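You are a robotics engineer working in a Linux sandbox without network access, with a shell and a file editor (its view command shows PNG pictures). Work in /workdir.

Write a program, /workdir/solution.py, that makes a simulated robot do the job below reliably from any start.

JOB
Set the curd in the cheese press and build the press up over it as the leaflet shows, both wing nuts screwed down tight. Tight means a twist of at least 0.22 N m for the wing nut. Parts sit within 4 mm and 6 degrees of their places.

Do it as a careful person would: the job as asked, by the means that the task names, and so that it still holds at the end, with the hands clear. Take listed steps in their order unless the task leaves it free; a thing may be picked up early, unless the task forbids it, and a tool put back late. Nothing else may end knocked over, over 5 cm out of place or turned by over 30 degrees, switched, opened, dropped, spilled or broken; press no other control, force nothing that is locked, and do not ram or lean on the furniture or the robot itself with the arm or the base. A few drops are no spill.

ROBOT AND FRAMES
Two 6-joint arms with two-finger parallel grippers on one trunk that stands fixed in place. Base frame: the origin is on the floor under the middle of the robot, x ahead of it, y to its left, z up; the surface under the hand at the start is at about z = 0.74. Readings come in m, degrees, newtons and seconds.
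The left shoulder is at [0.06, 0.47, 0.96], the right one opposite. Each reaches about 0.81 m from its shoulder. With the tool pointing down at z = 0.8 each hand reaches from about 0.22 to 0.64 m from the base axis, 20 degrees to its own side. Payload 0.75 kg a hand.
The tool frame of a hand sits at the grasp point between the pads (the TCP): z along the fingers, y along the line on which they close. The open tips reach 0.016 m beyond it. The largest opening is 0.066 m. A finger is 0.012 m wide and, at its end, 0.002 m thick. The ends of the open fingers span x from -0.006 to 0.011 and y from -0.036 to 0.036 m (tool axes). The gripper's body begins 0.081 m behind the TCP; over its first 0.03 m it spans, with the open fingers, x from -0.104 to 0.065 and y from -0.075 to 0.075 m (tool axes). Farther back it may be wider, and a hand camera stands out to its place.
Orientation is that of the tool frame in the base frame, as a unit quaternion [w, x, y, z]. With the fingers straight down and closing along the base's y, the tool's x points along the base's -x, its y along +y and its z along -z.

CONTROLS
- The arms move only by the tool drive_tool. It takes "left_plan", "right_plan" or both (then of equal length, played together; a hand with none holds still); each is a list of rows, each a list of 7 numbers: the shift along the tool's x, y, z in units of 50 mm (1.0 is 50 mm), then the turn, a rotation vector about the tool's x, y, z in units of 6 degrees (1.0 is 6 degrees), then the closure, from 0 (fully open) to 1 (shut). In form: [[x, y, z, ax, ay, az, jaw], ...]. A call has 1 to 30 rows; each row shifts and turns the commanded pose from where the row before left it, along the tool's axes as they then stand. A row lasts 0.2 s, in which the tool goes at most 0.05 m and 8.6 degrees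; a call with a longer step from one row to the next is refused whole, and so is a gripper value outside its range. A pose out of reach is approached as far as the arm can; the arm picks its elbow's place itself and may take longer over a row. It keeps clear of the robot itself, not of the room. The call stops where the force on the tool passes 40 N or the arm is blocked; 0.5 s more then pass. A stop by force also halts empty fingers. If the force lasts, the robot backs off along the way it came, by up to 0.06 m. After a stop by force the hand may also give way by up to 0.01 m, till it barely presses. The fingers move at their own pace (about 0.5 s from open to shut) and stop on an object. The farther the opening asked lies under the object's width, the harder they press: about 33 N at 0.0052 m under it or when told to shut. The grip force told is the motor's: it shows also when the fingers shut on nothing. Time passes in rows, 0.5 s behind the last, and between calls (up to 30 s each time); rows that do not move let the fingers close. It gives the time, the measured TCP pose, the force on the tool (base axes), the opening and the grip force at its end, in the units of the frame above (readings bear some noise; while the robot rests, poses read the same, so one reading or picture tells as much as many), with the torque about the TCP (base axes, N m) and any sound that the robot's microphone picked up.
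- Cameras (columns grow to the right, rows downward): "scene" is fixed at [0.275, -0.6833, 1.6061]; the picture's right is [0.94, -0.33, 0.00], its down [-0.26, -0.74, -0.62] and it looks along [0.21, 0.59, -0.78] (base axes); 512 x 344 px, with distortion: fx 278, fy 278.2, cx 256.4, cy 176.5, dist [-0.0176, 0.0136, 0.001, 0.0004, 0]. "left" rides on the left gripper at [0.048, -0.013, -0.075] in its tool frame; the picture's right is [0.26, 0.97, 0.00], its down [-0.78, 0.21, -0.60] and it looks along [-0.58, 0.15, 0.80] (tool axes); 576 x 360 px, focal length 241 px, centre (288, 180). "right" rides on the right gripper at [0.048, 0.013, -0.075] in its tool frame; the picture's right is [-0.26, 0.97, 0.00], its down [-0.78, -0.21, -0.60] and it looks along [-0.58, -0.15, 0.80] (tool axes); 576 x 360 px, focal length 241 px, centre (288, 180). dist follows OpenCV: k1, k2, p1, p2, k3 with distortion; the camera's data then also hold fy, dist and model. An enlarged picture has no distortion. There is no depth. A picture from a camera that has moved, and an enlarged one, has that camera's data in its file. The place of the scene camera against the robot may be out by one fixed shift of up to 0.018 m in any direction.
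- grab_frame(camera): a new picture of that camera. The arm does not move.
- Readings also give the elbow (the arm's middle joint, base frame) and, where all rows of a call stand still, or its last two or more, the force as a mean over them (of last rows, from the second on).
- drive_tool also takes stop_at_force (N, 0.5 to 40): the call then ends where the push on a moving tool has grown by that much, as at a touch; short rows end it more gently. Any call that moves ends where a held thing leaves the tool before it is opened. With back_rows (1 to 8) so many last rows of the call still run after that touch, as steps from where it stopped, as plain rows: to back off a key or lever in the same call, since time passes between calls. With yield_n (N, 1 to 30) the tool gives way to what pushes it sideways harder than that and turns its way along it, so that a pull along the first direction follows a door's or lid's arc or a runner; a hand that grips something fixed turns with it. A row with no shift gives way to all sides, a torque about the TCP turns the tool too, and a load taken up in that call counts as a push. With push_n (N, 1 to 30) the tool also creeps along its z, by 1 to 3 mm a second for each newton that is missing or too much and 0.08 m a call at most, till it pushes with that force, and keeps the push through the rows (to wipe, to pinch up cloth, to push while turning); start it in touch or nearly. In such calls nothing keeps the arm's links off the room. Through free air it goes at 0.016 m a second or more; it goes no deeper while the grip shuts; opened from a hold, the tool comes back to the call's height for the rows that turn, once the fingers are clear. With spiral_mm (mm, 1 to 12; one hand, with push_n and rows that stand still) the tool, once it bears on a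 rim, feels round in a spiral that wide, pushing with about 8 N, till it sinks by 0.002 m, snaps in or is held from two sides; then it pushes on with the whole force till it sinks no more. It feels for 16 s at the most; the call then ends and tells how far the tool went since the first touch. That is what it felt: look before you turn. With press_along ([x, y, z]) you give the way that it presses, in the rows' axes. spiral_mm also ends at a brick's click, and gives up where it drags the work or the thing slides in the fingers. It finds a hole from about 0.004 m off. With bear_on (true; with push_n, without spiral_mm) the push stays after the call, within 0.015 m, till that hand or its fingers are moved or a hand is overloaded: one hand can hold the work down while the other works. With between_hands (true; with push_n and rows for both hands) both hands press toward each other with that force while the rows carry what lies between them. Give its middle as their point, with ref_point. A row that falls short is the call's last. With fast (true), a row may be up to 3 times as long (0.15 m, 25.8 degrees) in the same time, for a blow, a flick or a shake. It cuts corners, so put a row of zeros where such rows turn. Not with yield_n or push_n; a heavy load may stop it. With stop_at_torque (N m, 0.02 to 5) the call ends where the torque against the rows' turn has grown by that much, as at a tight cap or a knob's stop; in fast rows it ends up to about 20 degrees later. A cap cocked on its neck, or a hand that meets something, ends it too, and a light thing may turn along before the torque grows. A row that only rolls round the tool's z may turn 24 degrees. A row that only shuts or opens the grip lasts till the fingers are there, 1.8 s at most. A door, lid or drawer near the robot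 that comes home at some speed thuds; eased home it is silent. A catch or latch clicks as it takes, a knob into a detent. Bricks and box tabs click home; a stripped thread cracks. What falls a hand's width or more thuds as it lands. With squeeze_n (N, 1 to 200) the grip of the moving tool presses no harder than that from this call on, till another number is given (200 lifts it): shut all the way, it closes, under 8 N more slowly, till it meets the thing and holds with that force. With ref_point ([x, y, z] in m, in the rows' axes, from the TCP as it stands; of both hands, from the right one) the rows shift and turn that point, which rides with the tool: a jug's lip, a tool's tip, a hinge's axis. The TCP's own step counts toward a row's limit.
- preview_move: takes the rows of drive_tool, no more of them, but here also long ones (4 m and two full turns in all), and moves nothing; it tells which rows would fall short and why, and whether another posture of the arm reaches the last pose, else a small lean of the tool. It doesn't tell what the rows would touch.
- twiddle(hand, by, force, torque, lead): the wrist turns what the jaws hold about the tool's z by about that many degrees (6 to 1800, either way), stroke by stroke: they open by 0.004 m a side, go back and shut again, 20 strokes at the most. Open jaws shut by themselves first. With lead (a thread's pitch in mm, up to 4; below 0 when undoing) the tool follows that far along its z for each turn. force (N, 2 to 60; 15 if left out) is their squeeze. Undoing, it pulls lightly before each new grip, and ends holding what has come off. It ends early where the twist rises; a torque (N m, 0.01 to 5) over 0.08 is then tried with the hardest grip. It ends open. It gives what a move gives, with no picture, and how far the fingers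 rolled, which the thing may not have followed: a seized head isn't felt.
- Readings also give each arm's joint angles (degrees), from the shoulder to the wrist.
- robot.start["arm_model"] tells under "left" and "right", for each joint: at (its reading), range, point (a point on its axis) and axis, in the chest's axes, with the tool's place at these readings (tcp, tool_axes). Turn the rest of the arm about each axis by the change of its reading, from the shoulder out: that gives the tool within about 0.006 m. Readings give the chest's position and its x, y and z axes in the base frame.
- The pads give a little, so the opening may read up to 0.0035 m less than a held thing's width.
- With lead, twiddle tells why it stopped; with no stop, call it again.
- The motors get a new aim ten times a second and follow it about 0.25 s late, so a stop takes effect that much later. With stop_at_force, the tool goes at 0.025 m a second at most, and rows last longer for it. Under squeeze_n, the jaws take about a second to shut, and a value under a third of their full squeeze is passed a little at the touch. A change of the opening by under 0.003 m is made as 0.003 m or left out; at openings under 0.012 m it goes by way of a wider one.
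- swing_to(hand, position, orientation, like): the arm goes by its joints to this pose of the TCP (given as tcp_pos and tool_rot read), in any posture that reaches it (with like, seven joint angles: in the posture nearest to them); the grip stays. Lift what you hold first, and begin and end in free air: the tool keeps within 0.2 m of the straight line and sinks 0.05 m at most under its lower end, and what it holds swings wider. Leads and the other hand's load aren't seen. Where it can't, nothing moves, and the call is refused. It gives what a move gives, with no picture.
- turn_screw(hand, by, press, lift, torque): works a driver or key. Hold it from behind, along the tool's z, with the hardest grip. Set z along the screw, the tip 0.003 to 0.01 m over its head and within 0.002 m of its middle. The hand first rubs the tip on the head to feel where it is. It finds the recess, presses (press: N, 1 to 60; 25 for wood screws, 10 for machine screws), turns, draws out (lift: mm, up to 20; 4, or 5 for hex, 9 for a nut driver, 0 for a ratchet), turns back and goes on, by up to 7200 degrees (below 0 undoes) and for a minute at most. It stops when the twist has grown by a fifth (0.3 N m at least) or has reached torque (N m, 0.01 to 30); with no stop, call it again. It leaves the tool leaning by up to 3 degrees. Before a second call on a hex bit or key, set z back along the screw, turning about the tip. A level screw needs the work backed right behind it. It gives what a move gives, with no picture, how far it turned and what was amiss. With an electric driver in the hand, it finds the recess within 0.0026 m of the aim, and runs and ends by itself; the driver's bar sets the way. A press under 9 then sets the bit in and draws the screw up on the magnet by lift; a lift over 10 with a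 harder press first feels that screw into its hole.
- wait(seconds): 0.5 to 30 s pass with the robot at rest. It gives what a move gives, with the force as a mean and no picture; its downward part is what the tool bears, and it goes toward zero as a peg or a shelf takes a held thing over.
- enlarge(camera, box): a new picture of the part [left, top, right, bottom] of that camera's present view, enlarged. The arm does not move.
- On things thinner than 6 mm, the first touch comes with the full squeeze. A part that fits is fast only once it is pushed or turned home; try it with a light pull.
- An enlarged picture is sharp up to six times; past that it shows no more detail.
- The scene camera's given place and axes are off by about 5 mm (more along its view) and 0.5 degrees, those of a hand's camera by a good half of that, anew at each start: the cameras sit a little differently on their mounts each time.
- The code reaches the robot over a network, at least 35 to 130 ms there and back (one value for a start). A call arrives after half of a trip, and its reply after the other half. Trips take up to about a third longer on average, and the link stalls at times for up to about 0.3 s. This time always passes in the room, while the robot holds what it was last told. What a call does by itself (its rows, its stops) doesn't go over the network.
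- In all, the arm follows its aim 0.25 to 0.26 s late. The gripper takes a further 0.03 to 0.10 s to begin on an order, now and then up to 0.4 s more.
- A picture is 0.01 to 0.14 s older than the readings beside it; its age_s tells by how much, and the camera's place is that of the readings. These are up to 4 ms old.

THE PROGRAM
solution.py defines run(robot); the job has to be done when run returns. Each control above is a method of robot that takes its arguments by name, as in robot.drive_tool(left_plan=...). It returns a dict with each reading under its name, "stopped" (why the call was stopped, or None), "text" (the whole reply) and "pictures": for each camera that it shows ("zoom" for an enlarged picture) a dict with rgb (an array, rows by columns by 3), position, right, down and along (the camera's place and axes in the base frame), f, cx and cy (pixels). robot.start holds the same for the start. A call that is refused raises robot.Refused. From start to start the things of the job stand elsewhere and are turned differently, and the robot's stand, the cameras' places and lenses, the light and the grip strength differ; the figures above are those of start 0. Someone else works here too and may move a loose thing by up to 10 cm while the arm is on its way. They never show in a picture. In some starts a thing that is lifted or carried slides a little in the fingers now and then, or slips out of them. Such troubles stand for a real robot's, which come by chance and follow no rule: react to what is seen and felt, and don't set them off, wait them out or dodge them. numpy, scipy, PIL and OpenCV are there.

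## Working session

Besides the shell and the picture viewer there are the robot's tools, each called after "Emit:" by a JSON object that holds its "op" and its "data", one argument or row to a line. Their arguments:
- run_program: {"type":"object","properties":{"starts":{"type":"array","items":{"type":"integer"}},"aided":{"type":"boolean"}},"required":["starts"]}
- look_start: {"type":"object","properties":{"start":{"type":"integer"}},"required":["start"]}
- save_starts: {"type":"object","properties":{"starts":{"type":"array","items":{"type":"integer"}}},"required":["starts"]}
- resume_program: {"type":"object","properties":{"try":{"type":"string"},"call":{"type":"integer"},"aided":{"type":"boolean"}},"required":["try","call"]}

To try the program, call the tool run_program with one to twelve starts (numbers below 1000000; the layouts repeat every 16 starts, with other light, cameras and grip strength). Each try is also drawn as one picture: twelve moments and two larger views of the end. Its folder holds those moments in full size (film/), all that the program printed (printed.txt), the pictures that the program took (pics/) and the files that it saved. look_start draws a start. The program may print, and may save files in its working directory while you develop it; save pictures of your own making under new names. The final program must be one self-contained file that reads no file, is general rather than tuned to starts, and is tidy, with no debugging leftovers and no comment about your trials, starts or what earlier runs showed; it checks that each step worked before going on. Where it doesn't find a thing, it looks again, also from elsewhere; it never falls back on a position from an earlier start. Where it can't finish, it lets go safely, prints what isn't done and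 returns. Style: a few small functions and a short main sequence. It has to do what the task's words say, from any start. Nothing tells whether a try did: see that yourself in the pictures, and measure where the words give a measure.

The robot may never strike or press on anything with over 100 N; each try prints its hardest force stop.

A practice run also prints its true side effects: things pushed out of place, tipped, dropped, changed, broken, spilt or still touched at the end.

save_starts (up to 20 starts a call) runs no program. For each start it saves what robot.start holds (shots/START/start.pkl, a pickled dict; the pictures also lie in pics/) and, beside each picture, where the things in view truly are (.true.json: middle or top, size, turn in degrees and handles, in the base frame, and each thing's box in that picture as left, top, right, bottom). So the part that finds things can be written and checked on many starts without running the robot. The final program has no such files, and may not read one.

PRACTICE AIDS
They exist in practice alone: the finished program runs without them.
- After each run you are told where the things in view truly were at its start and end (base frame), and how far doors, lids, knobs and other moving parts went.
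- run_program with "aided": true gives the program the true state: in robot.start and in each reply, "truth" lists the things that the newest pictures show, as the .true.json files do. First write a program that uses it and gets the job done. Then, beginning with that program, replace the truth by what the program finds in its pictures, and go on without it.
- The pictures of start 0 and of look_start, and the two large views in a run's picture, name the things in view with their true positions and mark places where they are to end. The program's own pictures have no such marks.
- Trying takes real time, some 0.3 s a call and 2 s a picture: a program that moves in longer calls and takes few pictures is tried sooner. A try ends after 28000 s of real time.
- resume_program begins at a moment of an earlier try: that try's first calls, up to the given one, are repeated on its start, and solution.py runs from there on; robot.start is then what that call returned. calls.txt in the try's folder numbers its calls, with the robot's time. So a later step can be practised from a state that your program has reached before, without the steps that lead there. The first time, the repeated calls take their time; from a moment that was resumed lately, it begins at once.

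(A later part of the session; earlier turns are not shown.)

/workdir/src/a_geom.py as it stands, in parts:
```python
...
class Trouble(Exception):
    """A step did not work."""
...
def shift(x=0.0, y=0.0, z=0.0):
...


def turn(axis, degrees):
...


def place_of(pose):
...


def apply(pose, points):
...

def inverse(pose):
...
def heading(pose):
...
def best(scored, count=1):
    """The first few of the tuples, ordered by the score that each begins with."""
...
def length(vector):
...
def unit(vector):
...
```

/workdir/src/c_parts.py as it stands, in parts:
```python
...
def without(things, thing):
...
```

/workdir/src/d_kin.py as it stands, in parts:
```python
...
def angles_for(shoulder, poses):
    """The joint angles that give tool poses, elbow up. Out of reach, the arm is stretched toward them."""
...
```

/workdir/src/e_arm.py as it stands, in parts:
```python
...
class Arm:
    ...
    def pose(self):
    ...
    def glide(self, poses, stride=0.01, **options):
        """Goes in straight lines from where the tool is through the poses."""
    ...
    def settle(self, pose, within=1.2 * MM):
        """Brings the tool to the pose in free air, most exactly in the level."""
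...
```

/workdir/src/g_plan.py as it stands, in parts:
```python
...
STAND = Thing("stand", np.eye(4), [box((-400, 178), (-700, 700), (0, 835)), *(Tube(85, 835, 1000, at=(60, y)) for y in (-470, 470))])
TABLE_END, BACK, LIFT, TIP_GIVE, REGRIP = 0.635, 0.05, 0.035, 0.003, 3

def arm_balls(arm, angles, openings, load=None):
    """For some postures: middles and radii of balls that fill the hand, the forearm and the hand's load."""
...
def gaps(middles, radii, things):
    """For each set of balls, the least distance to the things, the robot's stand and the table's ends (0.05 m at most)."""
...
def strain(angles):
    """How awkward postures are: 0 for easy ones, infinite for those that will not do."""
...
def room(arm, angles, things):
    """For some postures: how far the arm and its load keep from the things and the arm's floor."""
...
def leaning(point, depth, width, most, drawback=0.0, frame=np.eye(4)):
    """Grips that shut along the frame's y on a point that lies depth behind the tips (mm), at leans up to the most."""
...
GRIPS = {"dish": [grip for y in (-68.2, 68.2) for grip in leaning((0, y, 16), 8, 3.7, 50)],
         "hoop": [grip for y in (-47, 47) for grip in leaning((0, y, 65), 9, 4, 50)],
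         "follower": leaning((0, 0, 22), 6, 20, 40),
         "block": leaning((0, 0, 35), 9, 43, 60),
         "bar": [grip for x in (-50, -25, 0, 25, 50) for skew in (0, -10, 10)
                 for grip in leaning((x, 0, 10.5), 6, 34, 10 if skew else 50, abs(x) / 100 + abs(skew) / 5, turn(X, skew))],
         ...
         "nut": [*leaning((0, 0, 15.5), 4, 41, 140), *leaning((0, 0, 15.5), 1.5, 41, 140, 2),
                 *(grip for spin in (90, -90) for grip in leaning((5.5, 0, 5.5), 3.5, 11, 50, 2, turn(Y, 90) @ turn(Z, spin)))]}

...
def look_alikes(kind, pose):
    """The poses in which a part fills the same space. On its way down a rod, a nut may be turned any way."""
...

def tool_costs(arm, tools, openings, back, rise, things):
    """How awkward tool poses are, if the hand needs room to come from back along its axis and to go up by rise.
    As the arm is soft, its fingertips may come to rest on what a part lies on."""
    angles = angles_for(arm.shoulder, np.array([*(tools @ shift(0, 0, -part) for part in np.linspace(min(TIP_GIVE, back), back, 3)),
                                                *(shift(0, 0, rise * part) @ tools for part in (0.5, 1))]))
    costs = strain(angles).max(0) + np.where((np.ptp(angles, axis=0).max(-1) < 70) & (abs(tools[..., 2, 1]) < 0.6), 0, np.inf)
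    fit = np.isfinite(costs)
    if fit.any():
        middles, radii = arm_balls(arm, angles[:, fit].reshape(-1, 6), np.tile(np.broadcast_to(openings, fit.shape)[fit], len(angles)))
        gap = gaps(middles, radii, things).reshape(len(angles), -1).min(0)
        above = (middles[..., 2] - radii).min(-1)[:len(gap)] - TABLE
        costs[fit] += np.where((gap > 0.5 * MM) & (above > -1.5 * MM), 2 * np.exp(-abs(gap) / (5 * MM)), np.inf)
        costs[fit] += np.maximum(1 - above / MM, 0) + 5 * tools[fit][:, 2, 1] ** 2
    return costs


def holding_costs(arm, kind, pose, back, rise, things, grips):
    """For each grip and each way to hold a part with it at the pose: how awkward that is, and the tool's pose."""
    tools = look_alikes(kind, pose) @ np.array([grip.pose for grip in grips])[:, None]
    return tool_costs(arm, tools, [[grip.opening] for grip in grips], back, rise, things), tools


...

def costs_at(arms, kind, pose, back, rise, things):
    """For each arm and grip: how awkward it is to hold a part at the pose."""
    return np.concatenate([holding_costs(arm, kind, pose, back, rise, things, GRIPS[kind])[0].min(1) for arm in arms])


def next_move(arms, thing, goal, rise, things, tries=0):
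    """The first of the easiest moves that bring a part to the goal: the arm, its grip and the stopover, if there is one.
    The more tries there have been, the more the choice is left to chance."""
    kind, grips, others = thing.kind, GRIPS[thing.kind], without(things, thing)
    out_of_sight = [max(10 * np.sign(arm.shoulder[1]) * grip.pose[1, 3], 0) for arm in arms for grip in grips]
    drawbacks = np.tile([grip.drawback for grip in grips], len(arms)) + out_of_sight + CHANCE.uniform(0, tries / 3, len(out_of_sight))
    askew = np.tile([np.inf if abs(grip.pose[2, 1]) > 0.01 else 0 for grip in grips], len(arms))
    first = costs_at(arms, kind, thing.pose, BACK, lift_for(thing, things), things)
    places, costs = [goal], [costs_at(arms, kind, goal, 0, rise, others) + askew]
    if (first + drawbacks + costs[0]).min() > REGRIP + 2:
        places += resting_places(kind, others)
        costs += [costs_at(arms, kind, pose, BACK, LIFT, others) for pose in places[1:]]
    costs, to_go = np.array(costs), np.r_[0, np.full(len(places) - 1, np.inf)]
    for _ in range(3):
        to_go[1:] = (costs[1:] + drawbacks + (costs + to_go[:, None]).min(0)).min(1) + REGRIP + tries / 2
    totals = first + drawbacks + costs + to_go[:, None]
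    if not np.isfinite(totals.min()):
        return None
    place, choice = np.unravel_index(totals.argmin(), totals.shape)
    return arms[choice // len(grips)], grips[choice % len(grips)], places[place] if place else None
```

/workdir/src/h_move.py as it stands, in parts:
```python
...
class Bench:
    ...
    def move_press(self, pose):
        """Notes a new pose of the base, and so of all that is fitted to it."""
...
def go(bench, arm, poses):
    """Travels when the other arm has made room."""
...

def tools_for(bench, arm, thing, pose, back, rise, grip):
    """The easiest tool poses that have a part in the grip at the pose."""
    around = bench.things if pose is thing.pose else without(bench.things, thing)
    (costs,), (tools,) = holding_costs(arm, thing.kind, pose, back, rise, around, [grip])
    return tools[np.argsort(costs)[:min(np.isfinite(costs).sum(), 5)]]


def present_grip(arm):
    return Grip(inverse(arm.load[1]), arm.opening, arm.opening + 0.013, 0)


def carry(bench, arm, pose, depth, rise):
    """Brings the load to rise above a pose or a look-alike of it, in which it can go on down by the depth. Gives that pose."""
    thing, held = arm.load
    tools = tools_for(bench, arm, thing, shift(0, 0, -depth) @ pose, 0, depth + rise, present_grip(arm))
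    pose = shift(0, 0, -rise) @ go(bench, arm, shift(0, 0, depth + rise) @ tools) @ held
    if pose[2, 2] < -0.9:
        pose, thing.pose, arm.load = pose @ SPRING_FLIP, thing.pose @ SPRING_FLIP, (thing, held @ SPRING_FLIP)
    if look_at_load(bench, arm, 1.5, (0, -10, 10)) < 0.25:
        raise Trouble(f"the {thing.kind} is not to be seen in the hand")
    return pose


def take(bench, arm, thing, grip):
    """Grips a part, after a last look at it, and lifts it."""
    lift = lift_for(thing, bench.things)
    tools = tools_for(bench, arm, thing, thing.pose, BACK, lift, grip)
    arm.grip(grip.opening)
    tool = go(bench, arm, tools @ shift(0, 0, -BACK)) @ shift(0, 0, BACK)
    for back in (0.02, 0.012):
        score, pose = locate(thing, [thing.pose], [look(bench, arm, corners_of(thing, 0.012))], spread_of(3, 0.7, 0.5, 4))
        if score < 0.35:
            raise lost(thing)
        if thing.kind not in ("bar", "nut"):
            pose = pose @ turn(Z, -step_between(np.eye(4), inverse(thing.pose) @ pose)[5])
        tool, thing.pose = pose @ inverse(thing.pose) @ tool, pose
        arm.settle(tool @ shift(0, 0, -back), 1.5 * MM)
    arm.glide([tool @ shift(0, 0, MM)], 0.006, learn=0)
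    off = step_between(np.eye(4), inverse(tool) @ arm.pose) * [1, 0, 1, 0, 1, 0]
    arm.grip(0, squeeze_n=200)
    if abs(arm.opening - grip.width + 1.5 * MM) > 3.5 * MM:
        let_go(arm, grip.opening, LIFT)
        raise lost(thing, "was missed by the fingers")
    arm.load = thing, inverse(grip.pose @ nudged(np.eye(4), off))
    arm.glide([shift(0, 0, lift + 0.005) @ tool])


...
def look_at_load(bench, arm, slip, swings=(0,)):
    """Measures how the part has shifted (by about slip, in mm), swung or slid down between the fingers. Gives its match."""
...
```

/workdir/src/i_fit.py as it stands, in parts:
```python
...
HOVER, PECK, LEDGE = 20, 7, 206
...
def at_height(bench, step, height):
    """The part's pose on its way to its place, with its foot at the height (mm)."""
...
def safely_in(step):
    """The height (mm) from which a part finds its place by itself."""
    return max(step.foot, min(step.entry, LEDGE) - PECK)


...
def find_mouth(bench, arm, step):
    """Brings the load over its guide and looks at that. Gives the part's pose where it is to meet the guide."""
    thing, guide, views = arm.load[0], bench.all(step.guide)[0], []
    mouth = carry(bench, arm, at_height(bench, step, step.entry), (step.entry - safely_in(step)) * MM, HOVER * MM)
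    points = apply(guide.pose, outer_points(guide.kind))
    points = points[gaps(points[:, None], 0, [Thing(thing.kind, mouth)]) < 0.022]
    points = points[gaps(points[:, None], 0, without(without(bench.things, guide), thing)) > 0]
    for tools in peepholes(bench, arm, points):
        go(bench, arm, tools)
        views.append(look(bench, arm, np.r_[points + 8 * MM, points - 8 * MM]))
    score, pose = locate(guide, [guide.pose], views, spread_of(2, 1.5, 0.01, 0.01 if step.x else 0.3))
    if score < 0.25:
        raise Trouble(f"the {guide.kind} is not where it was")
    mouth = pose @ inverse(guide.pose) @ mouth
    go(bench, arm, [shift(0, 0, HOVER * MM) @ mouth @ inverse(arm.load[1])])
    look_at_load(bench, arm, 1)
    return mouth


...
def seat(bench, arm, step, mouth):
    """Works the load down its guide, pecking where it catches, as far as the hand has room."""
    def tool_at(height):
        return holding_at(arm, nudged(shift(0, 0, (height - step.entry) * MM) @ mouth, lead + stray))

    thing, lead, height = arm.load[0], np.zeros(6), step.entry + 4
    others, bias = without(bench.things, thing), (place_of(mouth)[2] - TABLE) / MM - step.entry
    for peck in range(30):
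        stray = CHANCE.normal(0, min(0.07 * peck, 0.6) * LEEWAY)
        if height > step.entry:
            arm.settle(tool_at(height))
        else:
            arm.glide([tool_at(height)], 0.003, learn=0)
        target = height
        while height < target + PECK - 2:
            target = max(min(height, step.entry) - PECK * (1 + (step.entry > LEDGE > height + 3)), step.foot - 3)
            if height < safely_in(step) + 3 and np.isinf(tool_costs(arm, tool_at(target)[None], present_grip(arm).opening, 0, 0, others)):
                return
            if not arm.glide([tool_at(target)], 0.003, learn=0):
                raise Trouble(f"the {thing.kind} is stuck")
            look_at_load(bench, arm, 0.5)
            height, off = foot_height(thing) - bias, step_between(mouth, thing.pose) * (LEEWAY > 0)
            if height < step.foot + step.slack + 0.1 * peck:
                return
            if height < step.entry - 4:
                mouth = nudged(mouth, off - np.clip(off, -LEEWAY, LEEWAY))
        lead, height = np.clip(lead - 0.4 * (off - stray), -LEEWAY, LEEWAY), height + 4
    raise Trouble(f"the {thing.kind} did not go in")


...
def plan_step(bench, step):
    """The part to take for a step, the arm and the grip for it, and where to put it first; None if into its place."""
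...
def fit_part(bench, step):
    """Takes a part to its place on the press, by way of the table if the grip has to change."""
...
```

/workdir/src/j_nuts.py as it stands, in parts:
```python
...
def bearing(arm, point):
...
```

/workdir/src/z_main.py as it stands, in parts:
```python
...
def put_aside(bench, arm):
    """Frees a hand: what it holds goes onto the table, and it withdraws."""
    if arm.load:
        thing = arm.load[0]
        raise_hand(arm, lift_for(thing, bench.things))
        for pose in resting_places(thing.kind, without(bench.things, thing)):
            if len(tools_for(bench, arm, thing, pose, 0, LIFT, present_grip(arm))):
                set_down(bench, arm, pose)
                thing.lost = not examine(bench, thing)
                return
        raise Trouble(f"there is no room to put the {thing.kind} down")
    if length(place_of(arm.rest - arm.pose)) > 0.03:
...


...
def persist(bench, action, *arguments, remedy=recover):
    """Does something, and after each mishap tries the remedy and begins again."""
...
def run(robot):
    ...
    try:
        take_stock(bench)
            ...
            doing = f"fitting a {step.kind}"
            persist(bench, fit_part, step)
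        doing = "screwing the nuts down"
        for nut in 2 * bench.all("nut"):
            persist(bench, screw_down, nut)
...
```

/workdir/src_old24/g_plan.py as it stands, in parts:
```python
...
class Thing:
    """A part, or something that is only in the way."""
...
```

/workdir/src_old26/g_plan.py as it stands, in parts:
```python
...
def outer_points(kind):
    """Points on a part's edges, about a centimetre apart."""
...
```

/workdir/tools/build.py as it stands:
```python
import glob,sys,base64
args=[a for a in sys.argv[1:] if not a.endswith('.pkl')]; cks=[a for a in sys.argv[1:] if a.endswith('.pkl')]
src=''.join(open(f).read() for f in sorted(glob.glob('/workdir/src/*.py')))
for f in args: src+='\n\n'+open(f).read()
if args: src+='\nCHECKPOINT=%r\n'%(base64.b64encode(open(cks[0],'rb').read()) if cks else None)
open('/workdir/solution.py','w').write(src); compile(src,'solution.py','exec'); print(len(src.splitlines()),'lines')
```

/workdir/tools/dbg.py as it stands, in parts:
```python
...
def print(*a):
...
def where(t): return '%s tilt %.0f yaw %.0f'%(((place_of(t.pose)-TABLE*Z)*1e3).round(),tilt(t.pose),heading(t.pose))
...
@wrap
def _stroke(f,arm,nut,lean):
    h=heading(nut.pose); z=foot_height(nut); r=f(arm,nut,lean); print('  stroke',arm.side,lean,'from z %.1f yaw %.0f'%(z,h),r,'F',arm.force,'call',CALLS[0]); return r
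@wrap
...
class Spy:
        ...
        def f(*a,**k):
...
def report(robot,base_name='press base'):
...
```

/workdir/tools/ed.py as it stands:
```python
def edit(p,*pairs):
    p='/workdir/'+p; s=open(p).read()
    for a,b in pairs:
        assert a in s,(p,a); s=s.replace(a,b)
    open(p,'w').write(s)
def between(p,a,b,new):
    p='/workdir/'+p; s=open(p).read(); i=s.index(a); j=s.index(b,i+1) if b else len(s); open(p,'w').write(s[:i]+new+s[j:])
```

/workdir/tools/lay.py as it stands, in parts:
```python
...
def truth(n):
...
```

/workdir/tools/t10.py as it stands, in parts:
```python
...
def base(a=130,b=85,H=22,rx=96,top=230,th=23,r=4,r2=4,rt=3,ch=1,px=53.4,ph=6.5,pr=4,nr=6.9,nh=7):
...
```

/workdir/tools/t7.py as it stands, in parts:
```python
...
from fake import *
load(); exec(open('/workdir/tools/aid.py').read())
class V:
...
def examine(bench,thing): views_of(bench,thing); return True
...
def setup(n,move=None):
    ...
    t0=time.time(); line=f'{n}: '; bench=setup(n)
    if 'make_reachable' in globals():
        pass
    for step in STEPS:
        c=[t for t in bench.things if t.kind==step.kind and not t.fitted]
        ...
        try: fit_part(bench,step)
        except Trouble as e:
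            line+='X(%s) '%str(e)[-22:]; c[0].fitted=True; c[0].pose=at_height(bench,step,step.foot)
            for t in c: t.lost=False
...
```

```bash
cd /workdir && cat > /tmp/e1.py <<'EOF'
import sys; sys.path.insert(0,'/workdir/tools')
from ed import *
edit('src/g_plan.py',
('TABLE_END, BACK, LIFT, TIP_GIVE, REGRIP = 0.635, 0.05, 0.035, 0.003, 3','''TABLE_END, BACK, LIFT, REGRIP = 0.635, 0.05, 0.035, 3
# How far back from a pose the hand needs room. As the arm is soft, its fingertips may come to rest on what a part lies on.
APPROACH, EXACTLY, NEARLY = (0.003, BACK / 2, BACK), (0,), (0.006,)'''),
('''def tool_costs(arm, tools, openings, back, rise, things):
    """How awkward tool poses are, if the hand needs room to come from back along its axis and to go up by rise.
    As the arm is soft, its fingertips may come to rest on what a part lies on."""
    angles = angles_for(arm.shoulder, np.array([*(tools @ shift(0, 0, -part) for part in np.linspace(min(TIP_GIVE, back), back, 3)),''',
'''def tool_costs(arm, tools, openings, backs, rise, things):
    """How awkward tool poses are, if the hand needs room at some distances back along its axis, and to go up by rise."""
    angles = angles_for(arm.shoulder, np.array([*(tools @ shift(0, 0, -back) for back in backs),'''),
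('def holding_costs(arm, kind, pose, back, rise,','def holding_costs(arm, kind, pose, backs, rise,'),
('for grip in grips], back, rise, things), tools','for grip in grips], backs, rise, things), tools'),
('def costs_at(arms, kind, pose, back, rise, things):','def costs_at(arms, kind, pose, backs, rise, things):'),
('holding_costs(arm, kind, pose, back, rise, things, GRIPS','holding_costs(arm, kind, pose, backs, rise, things, GRIPS'),
('thing.pose, BACK, lift_for','thing.pose, APPROACH, lift_for'),
('goal, 0, rise, others','goal, EXACTLY, rise, others'),
('pose, BACK, LIFT, others','pose, APPROACH, LIFT, others'))
edit('src/h_move.py',
('def tools_for(bench, arm, thing, pose, back, rise, grip):','def tools_for(bench, arm, thing, pose, backs, rise, grip):'),
('thing.kind, pose, back, rise, around','thing.kind, pose, backs, rise, around'),
('arm.opening + 0.013, 0)','arm.opening + 0.011, 0)'),
('@ pose, 0, depth + rise, present','@ pose, NEARLY, depth + rise, present'),
('thing.pose, BACK, lift, grip','thing.pose, APPROACH, lift, grip'))
edit('src/i_fit.py',('present_grip(arm).opening, 0, 0, others','present_grip(arm).opening, EXACTLY, 0, others'))
edit('src/z_main.py',('thing, pose, 0, LIFT, present','thing, pose, NEARLY, LIFT, present'))
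EOF
python3 /tmp/e1.py; OMP_NUM_THREADS=1 python3 tools/t16.py 2 7 8 15; cat tools/x7.py | head -5; grep -l "rod" tools/x*.py; cat tools/x6.py
```

```text
2 R40(e62)  the right arm found no clear way [('<module>', 10), ('fit_part', 154), ('find_mouth', 20), ('find_mouth', 55), ('carry', 125), ('go', 61), ('travel', 46)]
[   8.0131   58.6486   62.929    20.502    93.3488 -152.3212] [ 0.4553 -0.3438  0.809 ]
SURVEY=False
def nut_sign(bench,arm,t):
    go(bench,arm,vantages(arm,points_on(t),[o for o in bench.things if o is not t],(.16,.35),(40,85),3))
    v=look(bench,arm,corners_of(t.solids,t.pose,.02)); c=shift(0,0,.0103)
    t.pose=best([locate(t,t.pose@c@turn(X,a)@inverse(c),[v],spread_of(4,1,1,5)) for a in(0,90,180,270)])[0][1]
tools/x10.py
tools/x2.py
tools/x3.py
tools/x6.py
def run(robot):
    robot=Spy(robot); bench=Bench(robot)
    for arm in bench.arms:
        arm.drive([angles_for(arm.shoulder,shift(0,0,max(0,1.06-arm.pose[2,3]))@arm.pose)],.03); park(bench,arm)
    robot.grab_frame(camera='scene')
    bench.things=true_things(robot.truth); base=[t for t in bench.things if t.kind=='base'][0]
    arm=bench.arms[1]; c=place_of(base.pose)
    rods=apply(base.pose,[[ROD_X*MM,0,.13],[-ROD_X*MM,0,.13]]); p=rods[rods[:,1].argmin()]
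    az=np.degrees(np.arctan2(*(p-arm.shoulder)[1::-1]))
    T=shift(*p)@turn(Z,az)@turn(Y,115)
    arm.grip(.06); go(bench,arm,T@shift(0,0,-.06)); arm.glide([T@shift(0,0,.01)],free=False); arm.grip(0); print(arm.opening)
    for k in range(1,11):
        ok=arm.glide([shift(k*.011,0,0)@T@shift(0,0,.01)],.004,free=False); print(k,ok,step_between(T,arm.pose)*U,arm.force)
    arm.grip(.06); arm.glide([arm.pose@shift(0,0,-.07)]); bench.things=[]; park(bench,arm); report(robot)Traceback (most recent call last):
  File "/workdir/tools/t16.py", line 10, in <module>
    try: fit_part(bench,step); print(n,'ok',t7.line)
         ~~~~~~~~^^^^^^^^^^^^
  File "/workdir/src/i_fit.py", line 154, in fit_part
    mouth = find_mouth(bench, arm, step)
  File "/workdir/tools/t7.py", line 20, in find_mouth
    m=_find(bench,arm,step); line+='[e%d] '%arm.angles[2]; return m
  File "/workdir/src/i_fit.py", line 55, in find_mouth
    mouth = carry(bench, arm, at_height(bench, step, step.entry), (step.entry - safely_in(step)) * MM, HOVER * MM)
  File "/workdir/src/h_move.py", line 125, in carry
    pose = shift(0, 0, -rise) @ go(bench, arm, shift(0, 0, depth + rise) @ tools) @ held
                                ~~^^^^^^^^^^^^^^^^^^^^^^^^^^^^^^^^^^^^^^^^^^^^^^^
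  File "/workdir/src/h_move.py", line 61, in go
    return travel(bench, arm, poses)
  File "/workdir/src/h_move.py", line 46, in travel
    raise Trouble(f"the {arm.side} arm found no clear way")
t7.Trouble: the right arm found no clear way

During handling of the above exception, another exception occurred:

Traceback (most recent call last):
  File "/workdir/tools/t16.py", line 16, in <module>
    T=tools_for(bench,arm,arm.load[0],goal,0,d,present_grip(arm)); print(len(T),angles_for(arm.shoulder,T),room(arm,angles_for(arm.shoulder,shift(0,0,d)@T),bench.around(arm)) if len(T) else '')
  File "/workdir/src/h_move.py", line 113, in tools_for
    (costs,), (tools,) = holding_costs(arm, thing.kind, pose, backs, rise, around, [grip])
                         ~~~~~~~~~~~~~^^^^^^^^^^^^^^^^^^^^^^^^^^^^^^^^^^^^^^^^^^^^^^^^^^^^
  File "/workdir/src/g_plan.py", line 133, in holding_costs
    return tool_costs(arm, tools, [[grip.opening] for grip in grips], backs, rise, things), tools
           ~~~~~~~~~~^^^^^^^^^^^^^^^^^^^^^^^^^^^^^^^^^^^^^^^^^^^^^^^^^^^^^^^^^^^^^^^^^^^^^
  File "/workdir/src/g_plan.py", line 117, in tool_costs
    angles = angles_for(arm.shoulder, np.array([*(tools @ shift(0, 0, -back) for back in backs),
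                                                                                         ^^^^^
TypeError: 'int' object is not iterable
```

```bash
cd /workdir && sed -i 's/goal,0,d,present_grip(arm)); print(len(T)/goal,NEARLY,d,present_grip(arm)); g=present_grip(arm); print(g); TT=look_alikes("washer",goal)@g.pose; print(np.c_[angles_for(arm.shoulder,TT),angles_for(arm.shoulder,shift(0,0,d)@TT)[:,2],strain(angles_for(arm.shoulder,shift(0,0,d)@TT)),room(arm,angles_for(arm.shoulder,TT),[t for t in bench.things])].round(3)); print(len(T)/' tools/t16.py; OMP_NUM_THREADS=1 python3 tools/t16.py 2
```

```text
2 R40(e62)  the right arm found no clear way [('<module>', 10), ('fit_part', 154), ('find_mouth', 20), ('find_mouth', 55), ('carry', 125), ('go', 61), ('travel', 46)]
[   8.0131   58.6486   62.929    20.502    93.3488 -152.3212] [ 0.4553 -0.3438  0.809 ]
Grip(pose=array([[-0.7658,  0.    ,  0.643 , -0.0042],
       [ 0.    ,  1.    ,  0.    ,  0.    ],
       [-0.643 ,  0.    , -0.7658,  0.0122],
       [ 0.    ,  0.    ,  0.    ,  1.    ]]), width=0.025, opening=0.036000000000000004, drawback=0)
[[  46.887   74.925    0.      30.655   79.012  -49.963    0.         inf   -0.006]
 [  45.212   75.622    0.      36.578   87.403  -63.859    0.         inf   -0.01 ]
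 [  44.438   76.335    0.      40.011   96.365  -76.302    0.         inf   -0.002]
 [  44.491   77.002    0.      41.263  105.364  -87.966    0.         inf   -0.001]
 [  45.253   77.586    0.      40.493  114.045  -99.516    0.         inf   -0.007]
 [  46.588   78.071    0.      37.664  122.124 -111.607    0.         inf   -0.002]
 [  48.366   78.45     0.      32.559  129.297 -124.917    0.         inf    0.007]
 [  50.467   78.724    0.      24.881  135.175 -140.083    0.         inf    0.016]
 [  52.782   78.895    0.      14.558  139.254 -157.444    0.         inf    0.021]
 [  55.21    78.963    0.       2.259  141.012 -176.551    0.         inf    0.019]
 [  57.654   78.93     0.     -10.385  140.16   164.031    0.         inf    0.02 ]
 [  60.02    78.796    0.     -21.533  136.846  145.949    0.         inf    0.021]
 [  62.208   78.559    0.     -30.16   131.54   130.02     0.         inf    0.024]
 [  64.113   78.217    0.     -36.141  124.772  116.122    0.         inf    0.027]
 [  65.619   77.769    0.     -39.739  116.974  103.679    0.         inf    0.032]
 [  66.598   77.218    0.     -41.22   108.474   92.014    0.         inf    0.022]
 [  66.916   76.578    0.     -40.688   99.552   80.465    0.         inf    0.008]
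 [  66.445   75.876    0.     -38.053   90.527   68.374    0.         inf   -0.008]
 [  65.09    75.164    0.     -33.047   81.859   55.065    0.         inf   -0.009]
 [  62.838   62.57    24.139  -27.452   63.322   45.705    7.569      inf   -0.006]
 [  59.808   55.981   36.5    -17.906   50.98    28.536   28.043    0.335   -0.006]
 [  56.284   53.725   40.64    -2.95    45.702    4.577   33.118    0.114   -0.006]
 [  52.681   54.788   38.696   13.157   48.275  -20.692   30.772    0.221   -0.006]
 [  49.436   59.555   29.844   24.743   58.147  -40.607   18.895    1.251   -0.005]]
0 [] 
```

```bash
cd /workdir && cat > /tmp/d.py <<'EOF'
import sys; sys.path.insert(0,'/workdir/tools')
from t7 import *
import t7
t7.line=''; bench=setup(2)
for step in STEPS[:8]:
    c=[t for t in bench.things if t.kind==step.kind and not t.fitted]; c[0].fitted=True; c[0].pose=at_height(bench,step,step.foot)
step=STEPS[8]; t,arm,g,stop=plan_step(bench,step); print(arm.side,g,stop)
goal=at_height(bench,step,safely_in(step)); d=(step.entry-safely_in(step)+HOVER)*MM
c,T=holding_costs(arm,'washer',goal,EXACTLY,d,without(bench.things,t),[g]); print(c); 
k=c[0].argmin(); m,r=arm_balls(arm,angles_for(arm.shoulder,T[0,k:k+1]),g.opening); print(gaps(m,r,bench.things), apply(inverse(goal),m[0][r<.001]))
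print([(t.kind,place_of(t.pose)) for t in bench.things if t.kind=='bar'])
EOF
OMP_NUM_THREADS=1 python3 /tmp/d.py
```

```text
right Grip(pose=array([[-0.766 ,  0.    ,  0.6428, -0.0049],
       [ 0.    ,  1.    ,  0.    ,  0.    ],
       [-0.6428,  0.    , -0.766 ,  0.0131],
       [ 0.    ,  0.    ,  0.    ,  1.    ]]), width=0.026000000000000002, opening=0.038, drawback=0.7901234567901234) None
[[   inf    inf    inf    inf    inf    inf    inf    inf    inf    inf    inf    inf    inf    inf    inf    inf    inf    inf    inf    inf    inf    inf    inf 3.0078]]
[0.0006] [[ 0.0003 -0.0207  0.002 ]
 [ 0.0106  0.0178  0.002 ]
 [-0.0065 -0.0189 -0.0039]
 [ 0.0038  0.0197 -0.0039]]
[('bar', array([ 0.456, -0.005,  0.877])), ('bar', array([ 0.456, -0.005,  0.935]))]
```

```bash
cd /workdir && cat > /tmp/e1.py <<'EOF'
import sys; sys.path.insert(0,'/workdir/tools')
from ed import *
edit('src/i_fit.py',('return max(step.foot, min(step.entry, LEDGE) - PECK)','return max(step.foot, LEDGE - PECK if step.foot < LEDGE < step.entry else step.entry - 10)'))
EOF
python3 /tmp/e1.py; (OMP_NUM_THREADS=1 timeout 570 python3 tools/t7.py 0 2 8 12 14 > /tmp/a.txt 2>&1 &) ; OMP_NUM_THREADS=1 timeout 570 python3 tools/t7.py 1 7 9 11 13 15 > /tmp/b.txt 2>&1; sleep 15; cat /tmp/a.txt /tmp/b.txt; python3 - <<'EOF'
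import sys; sys.path.insert(0,'/workdir/tools')
from lay import *
for n in range(16):
    b=[t for t in truth(n) if 'base' in t['name']][0]; print(n,b['centre'],b['yaw'],b.get('mass'))
EOF
```

```text
0: dish:L0(e110) [e43] hoop:L30(e41) [e55] follower:L20(e75) [e39] block:R10(e68) [e46] bar:R20(e112) [e43] spring:R0(e39) [e42] spring:R40(e54) [e42] bar:R10(e137) [e43] washer:R0(e77) [e47] washer:R30(e54) [e26] nut:R50(e111) [e98] nut:X(ake a nut to its place) span:('r', 0) span:('l', 4)  242 1880 29
2: dish:L0(e112) [e42] hoop:L10(e80) [e38] follower:L20(e102) [e42] block:L20(e107) [e40] bar:R30(e88) [e26] spring:L20(e38) [e54] spring:R10(e56) [e30] bar:R30(e92) [e35] washer:R40(e62) [e33] washer:R10(e104) [e37] nut:R70(e47) [e56] nut:R90(e133) [e59] span:('l', 0) span:('r', 4)  256 1997 20
8: dish:L0(e102) [e52] hoop:L40(e30) [e69] follower:L20(e45) [e63] block:L10(e120) [e47] bar:R30(e111) [e33] spring:R20(e47) [e45] spring:L0(e89) [e39] bar:R30(e82) [e33] washer:R10(e79) [e31] washer:R50(e72) [e29] nut:R50(e110) [e44] nut:R90(e42) R50(e73) [e25] span:('r', 8) span:('l', 0)  270 2082 22
12: dish:L10(e104) [e33] hoop:L20(e52) [e36] follower:L30(e78) [e39] block:L30(e56) [e36] bar:R0(e76) L40(e70) [e25] spring:R0(e93) L60(e81) [e36] bar:R50(e85) [e34] washer:X( a washer to its place) washer:R30(e60) [e39] nut:R70(e89) [e18] nut:L40(e91) [e64] span:None span:None  241 1842 20
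14: dish:L0(e124) [e51] hoop:L10(e73) [e31] follower:L10(e79) [e37] block:L10(e137) [e34] bar:R0(e101) L10(e95) [e26] spring:R50(e63) [e42] spring:L0(e90) [e33] bar:R0(e121) L20(e56) [e30] washer:R40(e60) [e28] washer:R30(e57) [e44] nut:R90(e31) [e48] nut:R90(e91) R40(e80) [e57] span:None span:('l', 0)  299 2277 26
1: dish:L10(e96) [e41] hoop:L20(e28) [e41] follower:L20(e99) [e34] block:L20(e130) [e31] bar:R10(e124) R0(e130) [e32] spring:R20(e37) [e79] spring:L30(e33) [e64] bar:R0(e74) [e32] washer:R0(e96) [e61] washer:R20(e74) [e37] nut:R80(e114) [e74] nut:R40(e109) [e64] span:('r', 0) span:('l', 4)  275 2114 26
7: dish:L0(e109) [e44] hoop:L40(e37) [e74] follower:L10(e107) [e41] block:L10(e132) [e39] bar:L20(e36) [e44] spring:R20(e98) [e33] spring:R60(e46) [e30] bar:R40(e122) [e35] washer:R20(e81) [e40] washer:R60(e94) [e34] nut:R40(e78) [e69] span:('r', 15) span:('l', 0)  239 1829 18
9: dish:L10(e98) [e42] hoop:L20(e57) [e42] follower:L20(e108) [e32] block:L30(e47) [e35] bar:R0(e130) [e50] spring:R0(e106) [e72] spring:R20(e93) [e44] bar:R10(e141) [e37] washer:R0(e101) [e76] washer:R10(e108) [e29] nut:R80(e129) [e87] nut:R60(e102) [e45] span:('r', 0) span:('l', 8)  254 1809 20
11: dish:L10(e87) [e40] hoop:L20(e51) [e42] follower:L30(e100) [e39] block:L30(e60) [e37] bar:R0(e118) [e55] spring:R0(e49) [e35] bar:R10(e132) [e51] washer:R0(e87) [e41] washer:R0(e89) [e61] nut:R40(e75) [e46] nut:R50(e97) [e52] span:('r', 0) span:('r', 0)  232 1891 19
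13: dish:L0(e112) [e43] hoop:L20(e41) [e61] follower:L10(e47) [e38] block:L10(e128) [e36] bar:R10(e94) [e35] spring:L20(e43) [e64] spring:R10(e63) [e61] bar:R10(e116) [e35] washer:R30(e55) [e38] washer:R0(e69) [e52] nut:L50(e54) [e51] span:('l', 0) span:('r', 0)  242 1878 20
15: dish:L0(e101) [e42] hoop:L40(e33) [e60] follower:L20(e55) [e36] block:L20(e94) [e34] bar:R30(e80) [e28] spring:R40(e30) [e76] spring:L20(e77) [e45] bar:R30(e92) [e28] washer:R10(e76) [e37] washer:R50(e65) [e38] nut:R50(e112) [e85] nut:R90(e69) R50(e73) [e36] span:('r', 4) span:('l', 8)  277 2203 33
0 [0.425, -0.034, 0.857] -95.0 None
1 [0.392, -0.069, 0.857] -86.0 None
2 [0.456, -0.005, 0.857] 98.0 None
3 [0.393, 0.031, 0.857] -93.0 None
4 [0.37, 0.042, 0.857] -92.0 None
5 [0.424, 0.018, 0.857] -88.0 None
6 [0.422, -0.016, 0.857] -88.0 None
7 [0.465, 0.05, 0.857] -90.0 None
8 [0.435, 0.047, 0.857] -91.0 None
9 [0.358, -0.091, 0.857] -97.0 None
10 [0.364, 0.0, 0.857] -111.0 None
11 [0.356, -0.102, 0.857] -23.0 None
12 [0.548, 0.032, 0.857] 7.0 None
13 [0.382, -0.022, 0.857] 92.0 None
14 [0.461, 0.036, 0.857] -18.0 None
15 [0.473, -0.001, 0.857] -94.0 None
```

```bash
cd /workdir && cat > /tmp/d.py <<'EOF'
import sys; sys.path.insert(0,'/workdir/tools')
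from t7 import *
import t7
t7.line=''; bench=setup(0); t=max(bench.all('nut'),key=lambda t:t.pose[0,3]); print(t.pose,[ (x['name'],x['yaw'],x['tilt']) for x in truth(0) if 'nut' in x['name']])
for full in (0,1):
  if full:
    for step in STEPS[:11]:
        c=[u for u in bench.things if u.kind==step.kind and not u.fitted and u is not t]; c[0].fitted=True; c[0].pose=at_height(bench,step,step.foot)
  for flip in (0,1):
    P=t.pose@shift(0,0,.0103)@turn(X,180*flip)@shift(0,0,-.0103)
    for arm in bench.arms:
        G=GRIPS['nut']; T=look_alikes('nut',P)@np.array([g.pose for g in G])[:,None]; q=angles_for(arm.shoulder,T); ok=np.isfinite(strain(q)); out=[]
        for i,j in np.argwhere(ok):
            m,r=arm_balls(arm,q[i,j][None],G[i].opening); th=without(bench.things,t)
            out.append((round(gaps(m[:,-7:],r[-7:],th)[0]*1e3),round(gaps(m[:,:-7],r[:-7],th)[0]*1e3),round(((m[0,:,2]-r).min()-TABLE)*1e3),int(i),int(q[i,j,2])))
        print(full,flip,arm.side,sorted([o for o in out if o[2]>-5],reverse=True)[:5])
EOF
OMP_NUM_THREADS=1 python3 /tmp/d.py
```

```text
[[ 0.      0.7986  0.6018  0.5808]
 [-0.      0.6018 -0.7986 -0.0248]
 [-1.      0.      0.      0.748 ]
 [ 0.      0.      0.      1.    ]] [('wing nut', 37.0, 90), ('wing nut', 26.0, 90)]
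0 0 left []
0 0 right [(-13, 9, 8, 70, 48), (-15, 20, 8, 71, 31)]
0 1 left [(24, -12, 3, 47, 40), (24, -14, 2, 18, 39), (24, -17, 0, 39, 42), (24, -19, -2, 10, 41)]
0 1 right [(-5, 9, 8, 59, 48), (-7, 23, 8, 60, 32)]
1 0 left []
1 0 right [(-21, 8, 8, 71, 31), (-27, -3, 8, 70, 48)]
1 1 left [(-4, -14, 2, 18, 39), (-5, -12, 3, 47, 40), (-7, -19, -2, 10, 41), (-9, -17, 0, 39, 42)]
1 1 right [(-20, 14, 8, 60, 32), (-21, 2, 8, 59, 48)]
```

```bash
cd /workdir && cat > src/k_pull.py <<'EOF'


# ---------------------------------------------------------------- bringing the press within reach

# Pulled by one rod, the base follows like a trailer whose axle lies TRAIL behind that rod.
TRAIL, EASY_REACH, MOST_REACH = 0.267, 0.545, 0.59


def farther_rod(base):
    """How far the remoter rod stands from the shoulder that is nearest to it."""
    rods = apply(base, np.outer((ROD_X, -ROD_X), MM * X))
    return max(min(length((rod - shoulder)[:2]) for shoulder in SHOULDERS.values()) for rod in rods)


def trailed(base, end, way):
    """The base's poses while the rod at one end (1 or -1) is pulled along the way."""
    poses = [base]
    for _ in range(12):
        rod, axle = apply(poses[-1], np.outer((ROD_X * MM, ROD_X * MM - TRAIL), end * X))
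        along = unit(rod + way / 12 - axle)
        poses.append(shift(*rod + way / 12 - ROD_X * MM * along) @ turn(Z, math.degrees(math.atan2(*end * along[1::-1]))))
    return poses


def rod_grip(bench, end, poses):
    """The arm and the tool's pose with which the rod is most easily pulled as the base goes through the poses; or None."""
    rods, choices = [apply(pose, np.array([end * ROD_X, 0, 62]) * MM) for pose in poses], []
    for arm in bench.arms:
        tools = np.array([turn(Z, bearing(arm, rods[0]) + swing) @ turn(Y, 180 - lean) @ shift(-3.7 * MM, 0, -5 * MM)
                          for swing in range(-45, 46, 15) for lean in (45, 55, 65)])
        costs = np.zeros(len(tools))
        for rod, pose in zip(rods, poses):
            motion = pose @ inverse(poses[0])
            things = [Thing(thing.kind, motion @ thing.pose) if thing.fitted else thing for thing in bench.things]
            costs += tool_costs(arm, shift(*rod) @ tools, 0.036, APPROACH, 0, things)
        choices += [(-cost, arm, shift(*rods[0]) @ tool) for cost, tool in zip(costs, tools) if np.isfinite(cost)]
    return best(choices)[0][1:] if choices else None


def plan_pull(bench):
    """The shortest clear pull that brings both rods within easy reach: the rod's end, its way, the arm and its pose."""
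    loose, pulls = [thing for thing in bench.things if not thing.fitted], []
    plate = outer_points("base")[outer_points("base")[:, 2] < 0.03]
    for end, compass, far in itertools.product((1, -1), range(0, 360, 10), np.arange(0.03, 0.3, 0.015)):
        way = apply(turn(Z, compass), far * X)
        poses = trailed(bench.base.pose, end, way)
        if farther_rod(poses[-1]) < EASY_REACH:
            pulls.append((-far - abs(poses[-1][1, 3]), end, way, poses))
    for _, end, way, poses in best(pulls, len(pulls)):
        gap = gaps(np.array([apply(pose, plate) for pose in poses]), 0, loose)
        grip = gap.min() > min(gap[0] - 2 * MM, 0.015) and rod_grip(bench, end, poses[::3])
        if grip:
            return end, way, *grip
    return None


def bring_within_reach(bench):
    """Pulls the press nearer if a rod is too far off for screwing, as soon as there is room for that."""
    for _ in range(4):
        pull = farther_rod(bench.base.pose) > MOST_REACH and plan_pull(bench)
        if not pull:
            return
        end, way, arm, tool = pull
        arm.grip(0.036)
        go(bench, arm, [tool @ shift(0, 0, -BACK)])
        arm.settle(tool @ shift(0, 0, -0.02), 2 * MM)
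        arm.glide([tool], 0.006, learn=0)
        arm.grip(0, squeeze_n=200)
        arm.glide([shift(*way) @ tool], 0.006, learn=0)
        arm.glide([shift(*way) @ tool @ inverse(arm.pose) @ shift(*way) @ tool], 0.006, learn=0)
        arm.glide([arm.pose], learn=0)
        bench.move_press(trailed(bench.base.pose, end, place_of(arm.pose - tool) * [1, 1, 0])[-1])
        arm.grip(0.05)
        arm.glide([arm.pose @ shift(0, 0, -BACK)])
        if not examine(bench, bench.base):
            raise Trouble("the base is not where it was")
EOF
cat > /tmp/e1.py <<'EOF'
import sys; sys.path.insert(0,'/workdir/tools')
from ed import *
edit('src/k_pull.py',('''        arm.glide([shift(*way) @ tool @ inverse(arm.pose) @ shift(*way) @ tool], 0.006, learn=0)
''','''        arm.glide([shift(*2 * way - place_of(arm.pose - tool)) @ tool], 0.006, learn=0)
'''))
edit('src/g_plan.py',('''                 *(grip for spin in (90, -90) for grip in leaning((5.5, 0, 5.5), 3.5, 11, 50, 2, turn(Y, 90) @ turn(Z, spin)))]}''',
'''                 *(grip for spin in (90, -90) for skew in (0, -25, 25)
                   for grip in leaning((5.5, 0, 5.5), 3.5, 11, 50, 2 + abs(skew) / 10, turn(X, skew) @ turn(Y, 90) @ turn(Z, spin)))]}'''))
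edit('src/h_move.py',('''    if look_at_load(bench, arm, 1.5, (0, -10, 10)) < 0.25:
        raise Trouble(f"the {thing.kind} is not to be seen in the hand")
''','''    look_at_load(bench, arm, 1.5, (0, -10, 10))
'''))
edit('src/i_fit.py',('''    look_at_load(bench, arm, 1)
    return mouth''','''    if look_at_load(bench, arm, 1) < 0.25:
        raise Trouble(f"the {thing.kind} is not to be seen in the hand")
    return mouth'''))
edit('src/z_main.py',('''            persist(bench, fit_part, step)
''','''            persist(bench, fit_part, step)
            persist(bench, bring_within_reach)
'''))
edit('tools/t7.py',('''        except Trouble as e:
            line+='X''','''        except ZeroDivisionError: pass
        except Trouble as e:
            line+='X'''),('''        try: fit_part(bench,step)
''','''        try:
            fit_part(bench,step); p=bench.base.pose; bring_within_reach(bench)
            if p is not bench.base.pose: line+='PULL(%.3f %.3f %.0f) '%(*place_of(bench.base.pose)[:2],heading(bench.base.pose))
'''),("    if 'make_reachable' in globals():\n        pass\n","    line+='far %.3f '%farther_rod(bench.base.pose)\n"))
EOF
python3 /tmp/e1.py; (OMP_NUM_THREADS=1 timeout 570 python3 tools/t7.py 0 12 > /tmp/a.txt 2>&1 &) ; OMP_NUM_THREADS=1 timeout 570 python3 tools/t7.py 14 7 15 > /tmp/b.txt 2>&1; sleep 15; cat /tmp/a.txt /tmp/b.txt
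```

```text
0: far 0.554 dish:L0(e110) [e43] hoop:L30(e41) [e55] follower:L20(e75) [e39] block:R10(e68) [e46] bar:R20(e112) [e43] spring:R0(e39) [e42] spring:R40(e54) [e42] bar:R10(e137) [e43] washer:R0(e77) [e47] washer:R30(e54) [e26] nut:R50(e111) [e98] nut:R74(e45) R50(e76) [e59] span:('r', 0) span:('l', 4)  273 2106 34
12: far 0.722 dish:L10(e104) [e33] hoop:L20(e52) [e36] follower:L30(e78) [e39] PULL(0.424 0.241 -40) block:L0(e69) [e81] bar:R0(e71) L0(e60) [e68] spring:R0(e93) L10(e48) [e44] bar:R0(e123) L0(e60) [e68] washer:R0(e79) R0(e83) L0(e49) [e31] washer:L0(e69) [e92] nut:R70(e89) [e15] nut:L60(e85) [e87] span:('l', 0) span:('l', 0)  317 2379 32
14: far 0.676 dish:L0(e124) [e51] hoop:L10(e73) [e31] PULL(0.425 0.212 -55) follower:L0(e67) [e78] block:L0(e136) [e76] bar:R0(e101) L0(e48) [e63] spring:L10(e70) [e38] spring:L0(e90) [e83] bar:R0(e121) L0(e56) [e62] washer:R50(e76) [e16] washer:R0(e79) L0(e56) [e87] nut:R90(e28) [e34] nut:R90(e91) L40(e61) [e74] span:('l', 0) span:('l', 0)  325 2346 35
7: far 0.587 dish:L0(e109) [e44] hoop:L40(e37) [e74] follower:L10(e107) [e41] block:L10(e132) [e39] bar:L20(e36) [e44] spring:R20(e98) [e33] spring:R60(e46) [e30] bar:R40(e122) [e35] washer:R20(e81) [e40] washer:R60(e94) [e34] nut:R40(e78) [e69] span:('r', 15) span:('l', 0)  237 1831 19
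15: far 0.563 dish:L0(e101) [e42] hoop:L40(e33) [e60] follower:L20(e55) [e36] block:L20(e94) [e34] bar:R30(e80) [e28] spring:R40(e30) [e76] spring:L20(e77) [e45] bar:R30(e92) [e28] washer:R10(e76) [e37] washer:R50(e65) [e38] nut:R50(e112) [e85] nut:R90(e69) R50(e73) [e36] span:('r', 4) span:('l', 8)  274 2179 33
```

```bash
cd /workdir && cat > /tmp/e1.py <<'EOF'
import sys; sys.path.insert(0,'/workdir/tools')
from ed import *
between('src/k_pull.py','def plan_pull',None,'''def plan_pull(bench):
    """The best clear pull that leaves both rods within easy reach: the rod's end, its way, the arm and its pose."""
    def awkward(base):
        return abs(base[1, 3]) + 10 * max(farther_rod(base) - EASY_REACH + 0.02, 0)

    loose, pulls = [thing for thing in bench.things if not thing.fitted], []
    plate = outer_points("base")[outer_points("base")[:, 2] < 0.03]
    for end, compass, far in itertools.product((1, -1), range(0, 360, 10), np.arange(0.03, 0.3, 0.015)):
        way = apply(turn(Z, compass), far * X)
        poses = trailed(bench.base.pose, end, way)
        gain = awkward(bench.base.pose) - awkward(poses[-1]) - 0.3 * far
        if farther_rod(poses[-1]) < EASY_REACH and gain > 0.04:
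            pulls.append((gain, end, way, poses))
    for _, end, way, poses in best(pulls, len(pulls)):
        gap = gaps(np.array([apply(pose, plate) for pose in poses]), 0, loose)
        grip = gap.min() > min(gap[0] - 2 * MM, 0.015) and rod_grip(bench, end, poses[::3])
        if grip:
            return end, way, *grip
    return None


def pull_press(bench, end, way, arm, tool):
    """Pulls a rod along the way, making up for what the arm gives, and measures where the press has got to."""
    arm.grip(0.036)
    go(bench, arm, [tool @ shift(0, 0, -BACK)])
    arm.settle(tool @ shift(0, 0, -0.02), 2 * MM)
    arm.glide([tool], 0.006, learn=0)
    arm.grip(0, squeeze_n=200)
    if arm.glide([shift(*way) @ tool], 0.006, learn=0):
        arm.glide([shift(*2 * way - place_of(arm.pose - tool)) @ tool], 0.006, learn=0)
    arm.glide([arm.pose], learn=0)
    bench.move_press(trailed(bench.base.pose, end, place_of(arm.pose - tool) * [1, 1, 0])[-1])
    arm.grip(0.05)
    arm.glide([arm.pose @ shift(0, 0, -BACK)])
    if not examine(bench, bench.base):
        raise Trouble("the base is not where it was")


def bring_within_reach(bench):
    """If a rod is too far off for screwing, pulls the press nearer as soon as there is room for that."""
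    if farther_rod(bench.base.pose) > MOST_REACH:
        for pull in itertools.islice(iter(lambda: plan_pull(bench), None), 4):
            pull_press(bench, *pull)
''')
edit('tools/dbg.py',('''@wrap
def _stroke(''','''@wrap
def _pull_press(f,bench,end,way,arm,tool):
    print('PULL',where(bench.base),end,way,arm.side,'expect',(lambda p:(place_of(p),heading(p)))(trailed(bench.base.pose,end,way)[-1]),'call',CALLS[0]); f(bench,end,way,arm,tool); report(bench.robot)
@wrap
def _stroke('''))
EOF
python3 /tmp/e1.py; (OMP_NUM_THREADS=1 timeout 570 python3 tools/t7.py 12 > /tmp/a.txt 2>&1 &) ; OMP_NUM_THREADS=1 timeout 570 python3 tools/t7.py 14 > /tmp/b.txt 2>&1; sleep 15; cat /tmp/a.txt /tmp/b.txt; python3 tools/build.py tools/dbg.py runs/028_start1/ck0968_step11.pkl
```

```text
12: far 0.722 dish:L10(e104) [e33] hoop:L20(e52) [e36] follower:L30(e78) [e39] PULL(0.424 0.241 -40) block:L0(e69) [e81] bar:R0(e71) L10(e71) [e78] spring:R0(e93) L10(e48) [e44] bar:R0(e123) L10(e71) [e78] washer:R0(e79) R0(e83) L0(e49) [e31] washer:L0(e69) [e92] nut:R70(e89) [e15] nut:L60(e85) [e87] span:('l', 0) span:('l', 0)  315 2394 35
14: far 0.676 dish:L0(e124) [e51] hoop:L10(e73) [e31] PULL(0.421 0.239 -58) follower:L0(e67) [e83] block:L0(e136) [e81] bar:R0(e101) L0(e48) [e68] spring:L10(e70) [e48] spring:L0(e90) [e86] bar:R0(e121) L0(e56) [e68] washer:R0(e73) R60(e75) [e27] washer:L0(e56) [e90] nut:R90(e31) [e23] nut:R90(e91) L40(e61) [e74] span:('l', 0) span:('l', 0)  326 2399 39
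1817 lines
```

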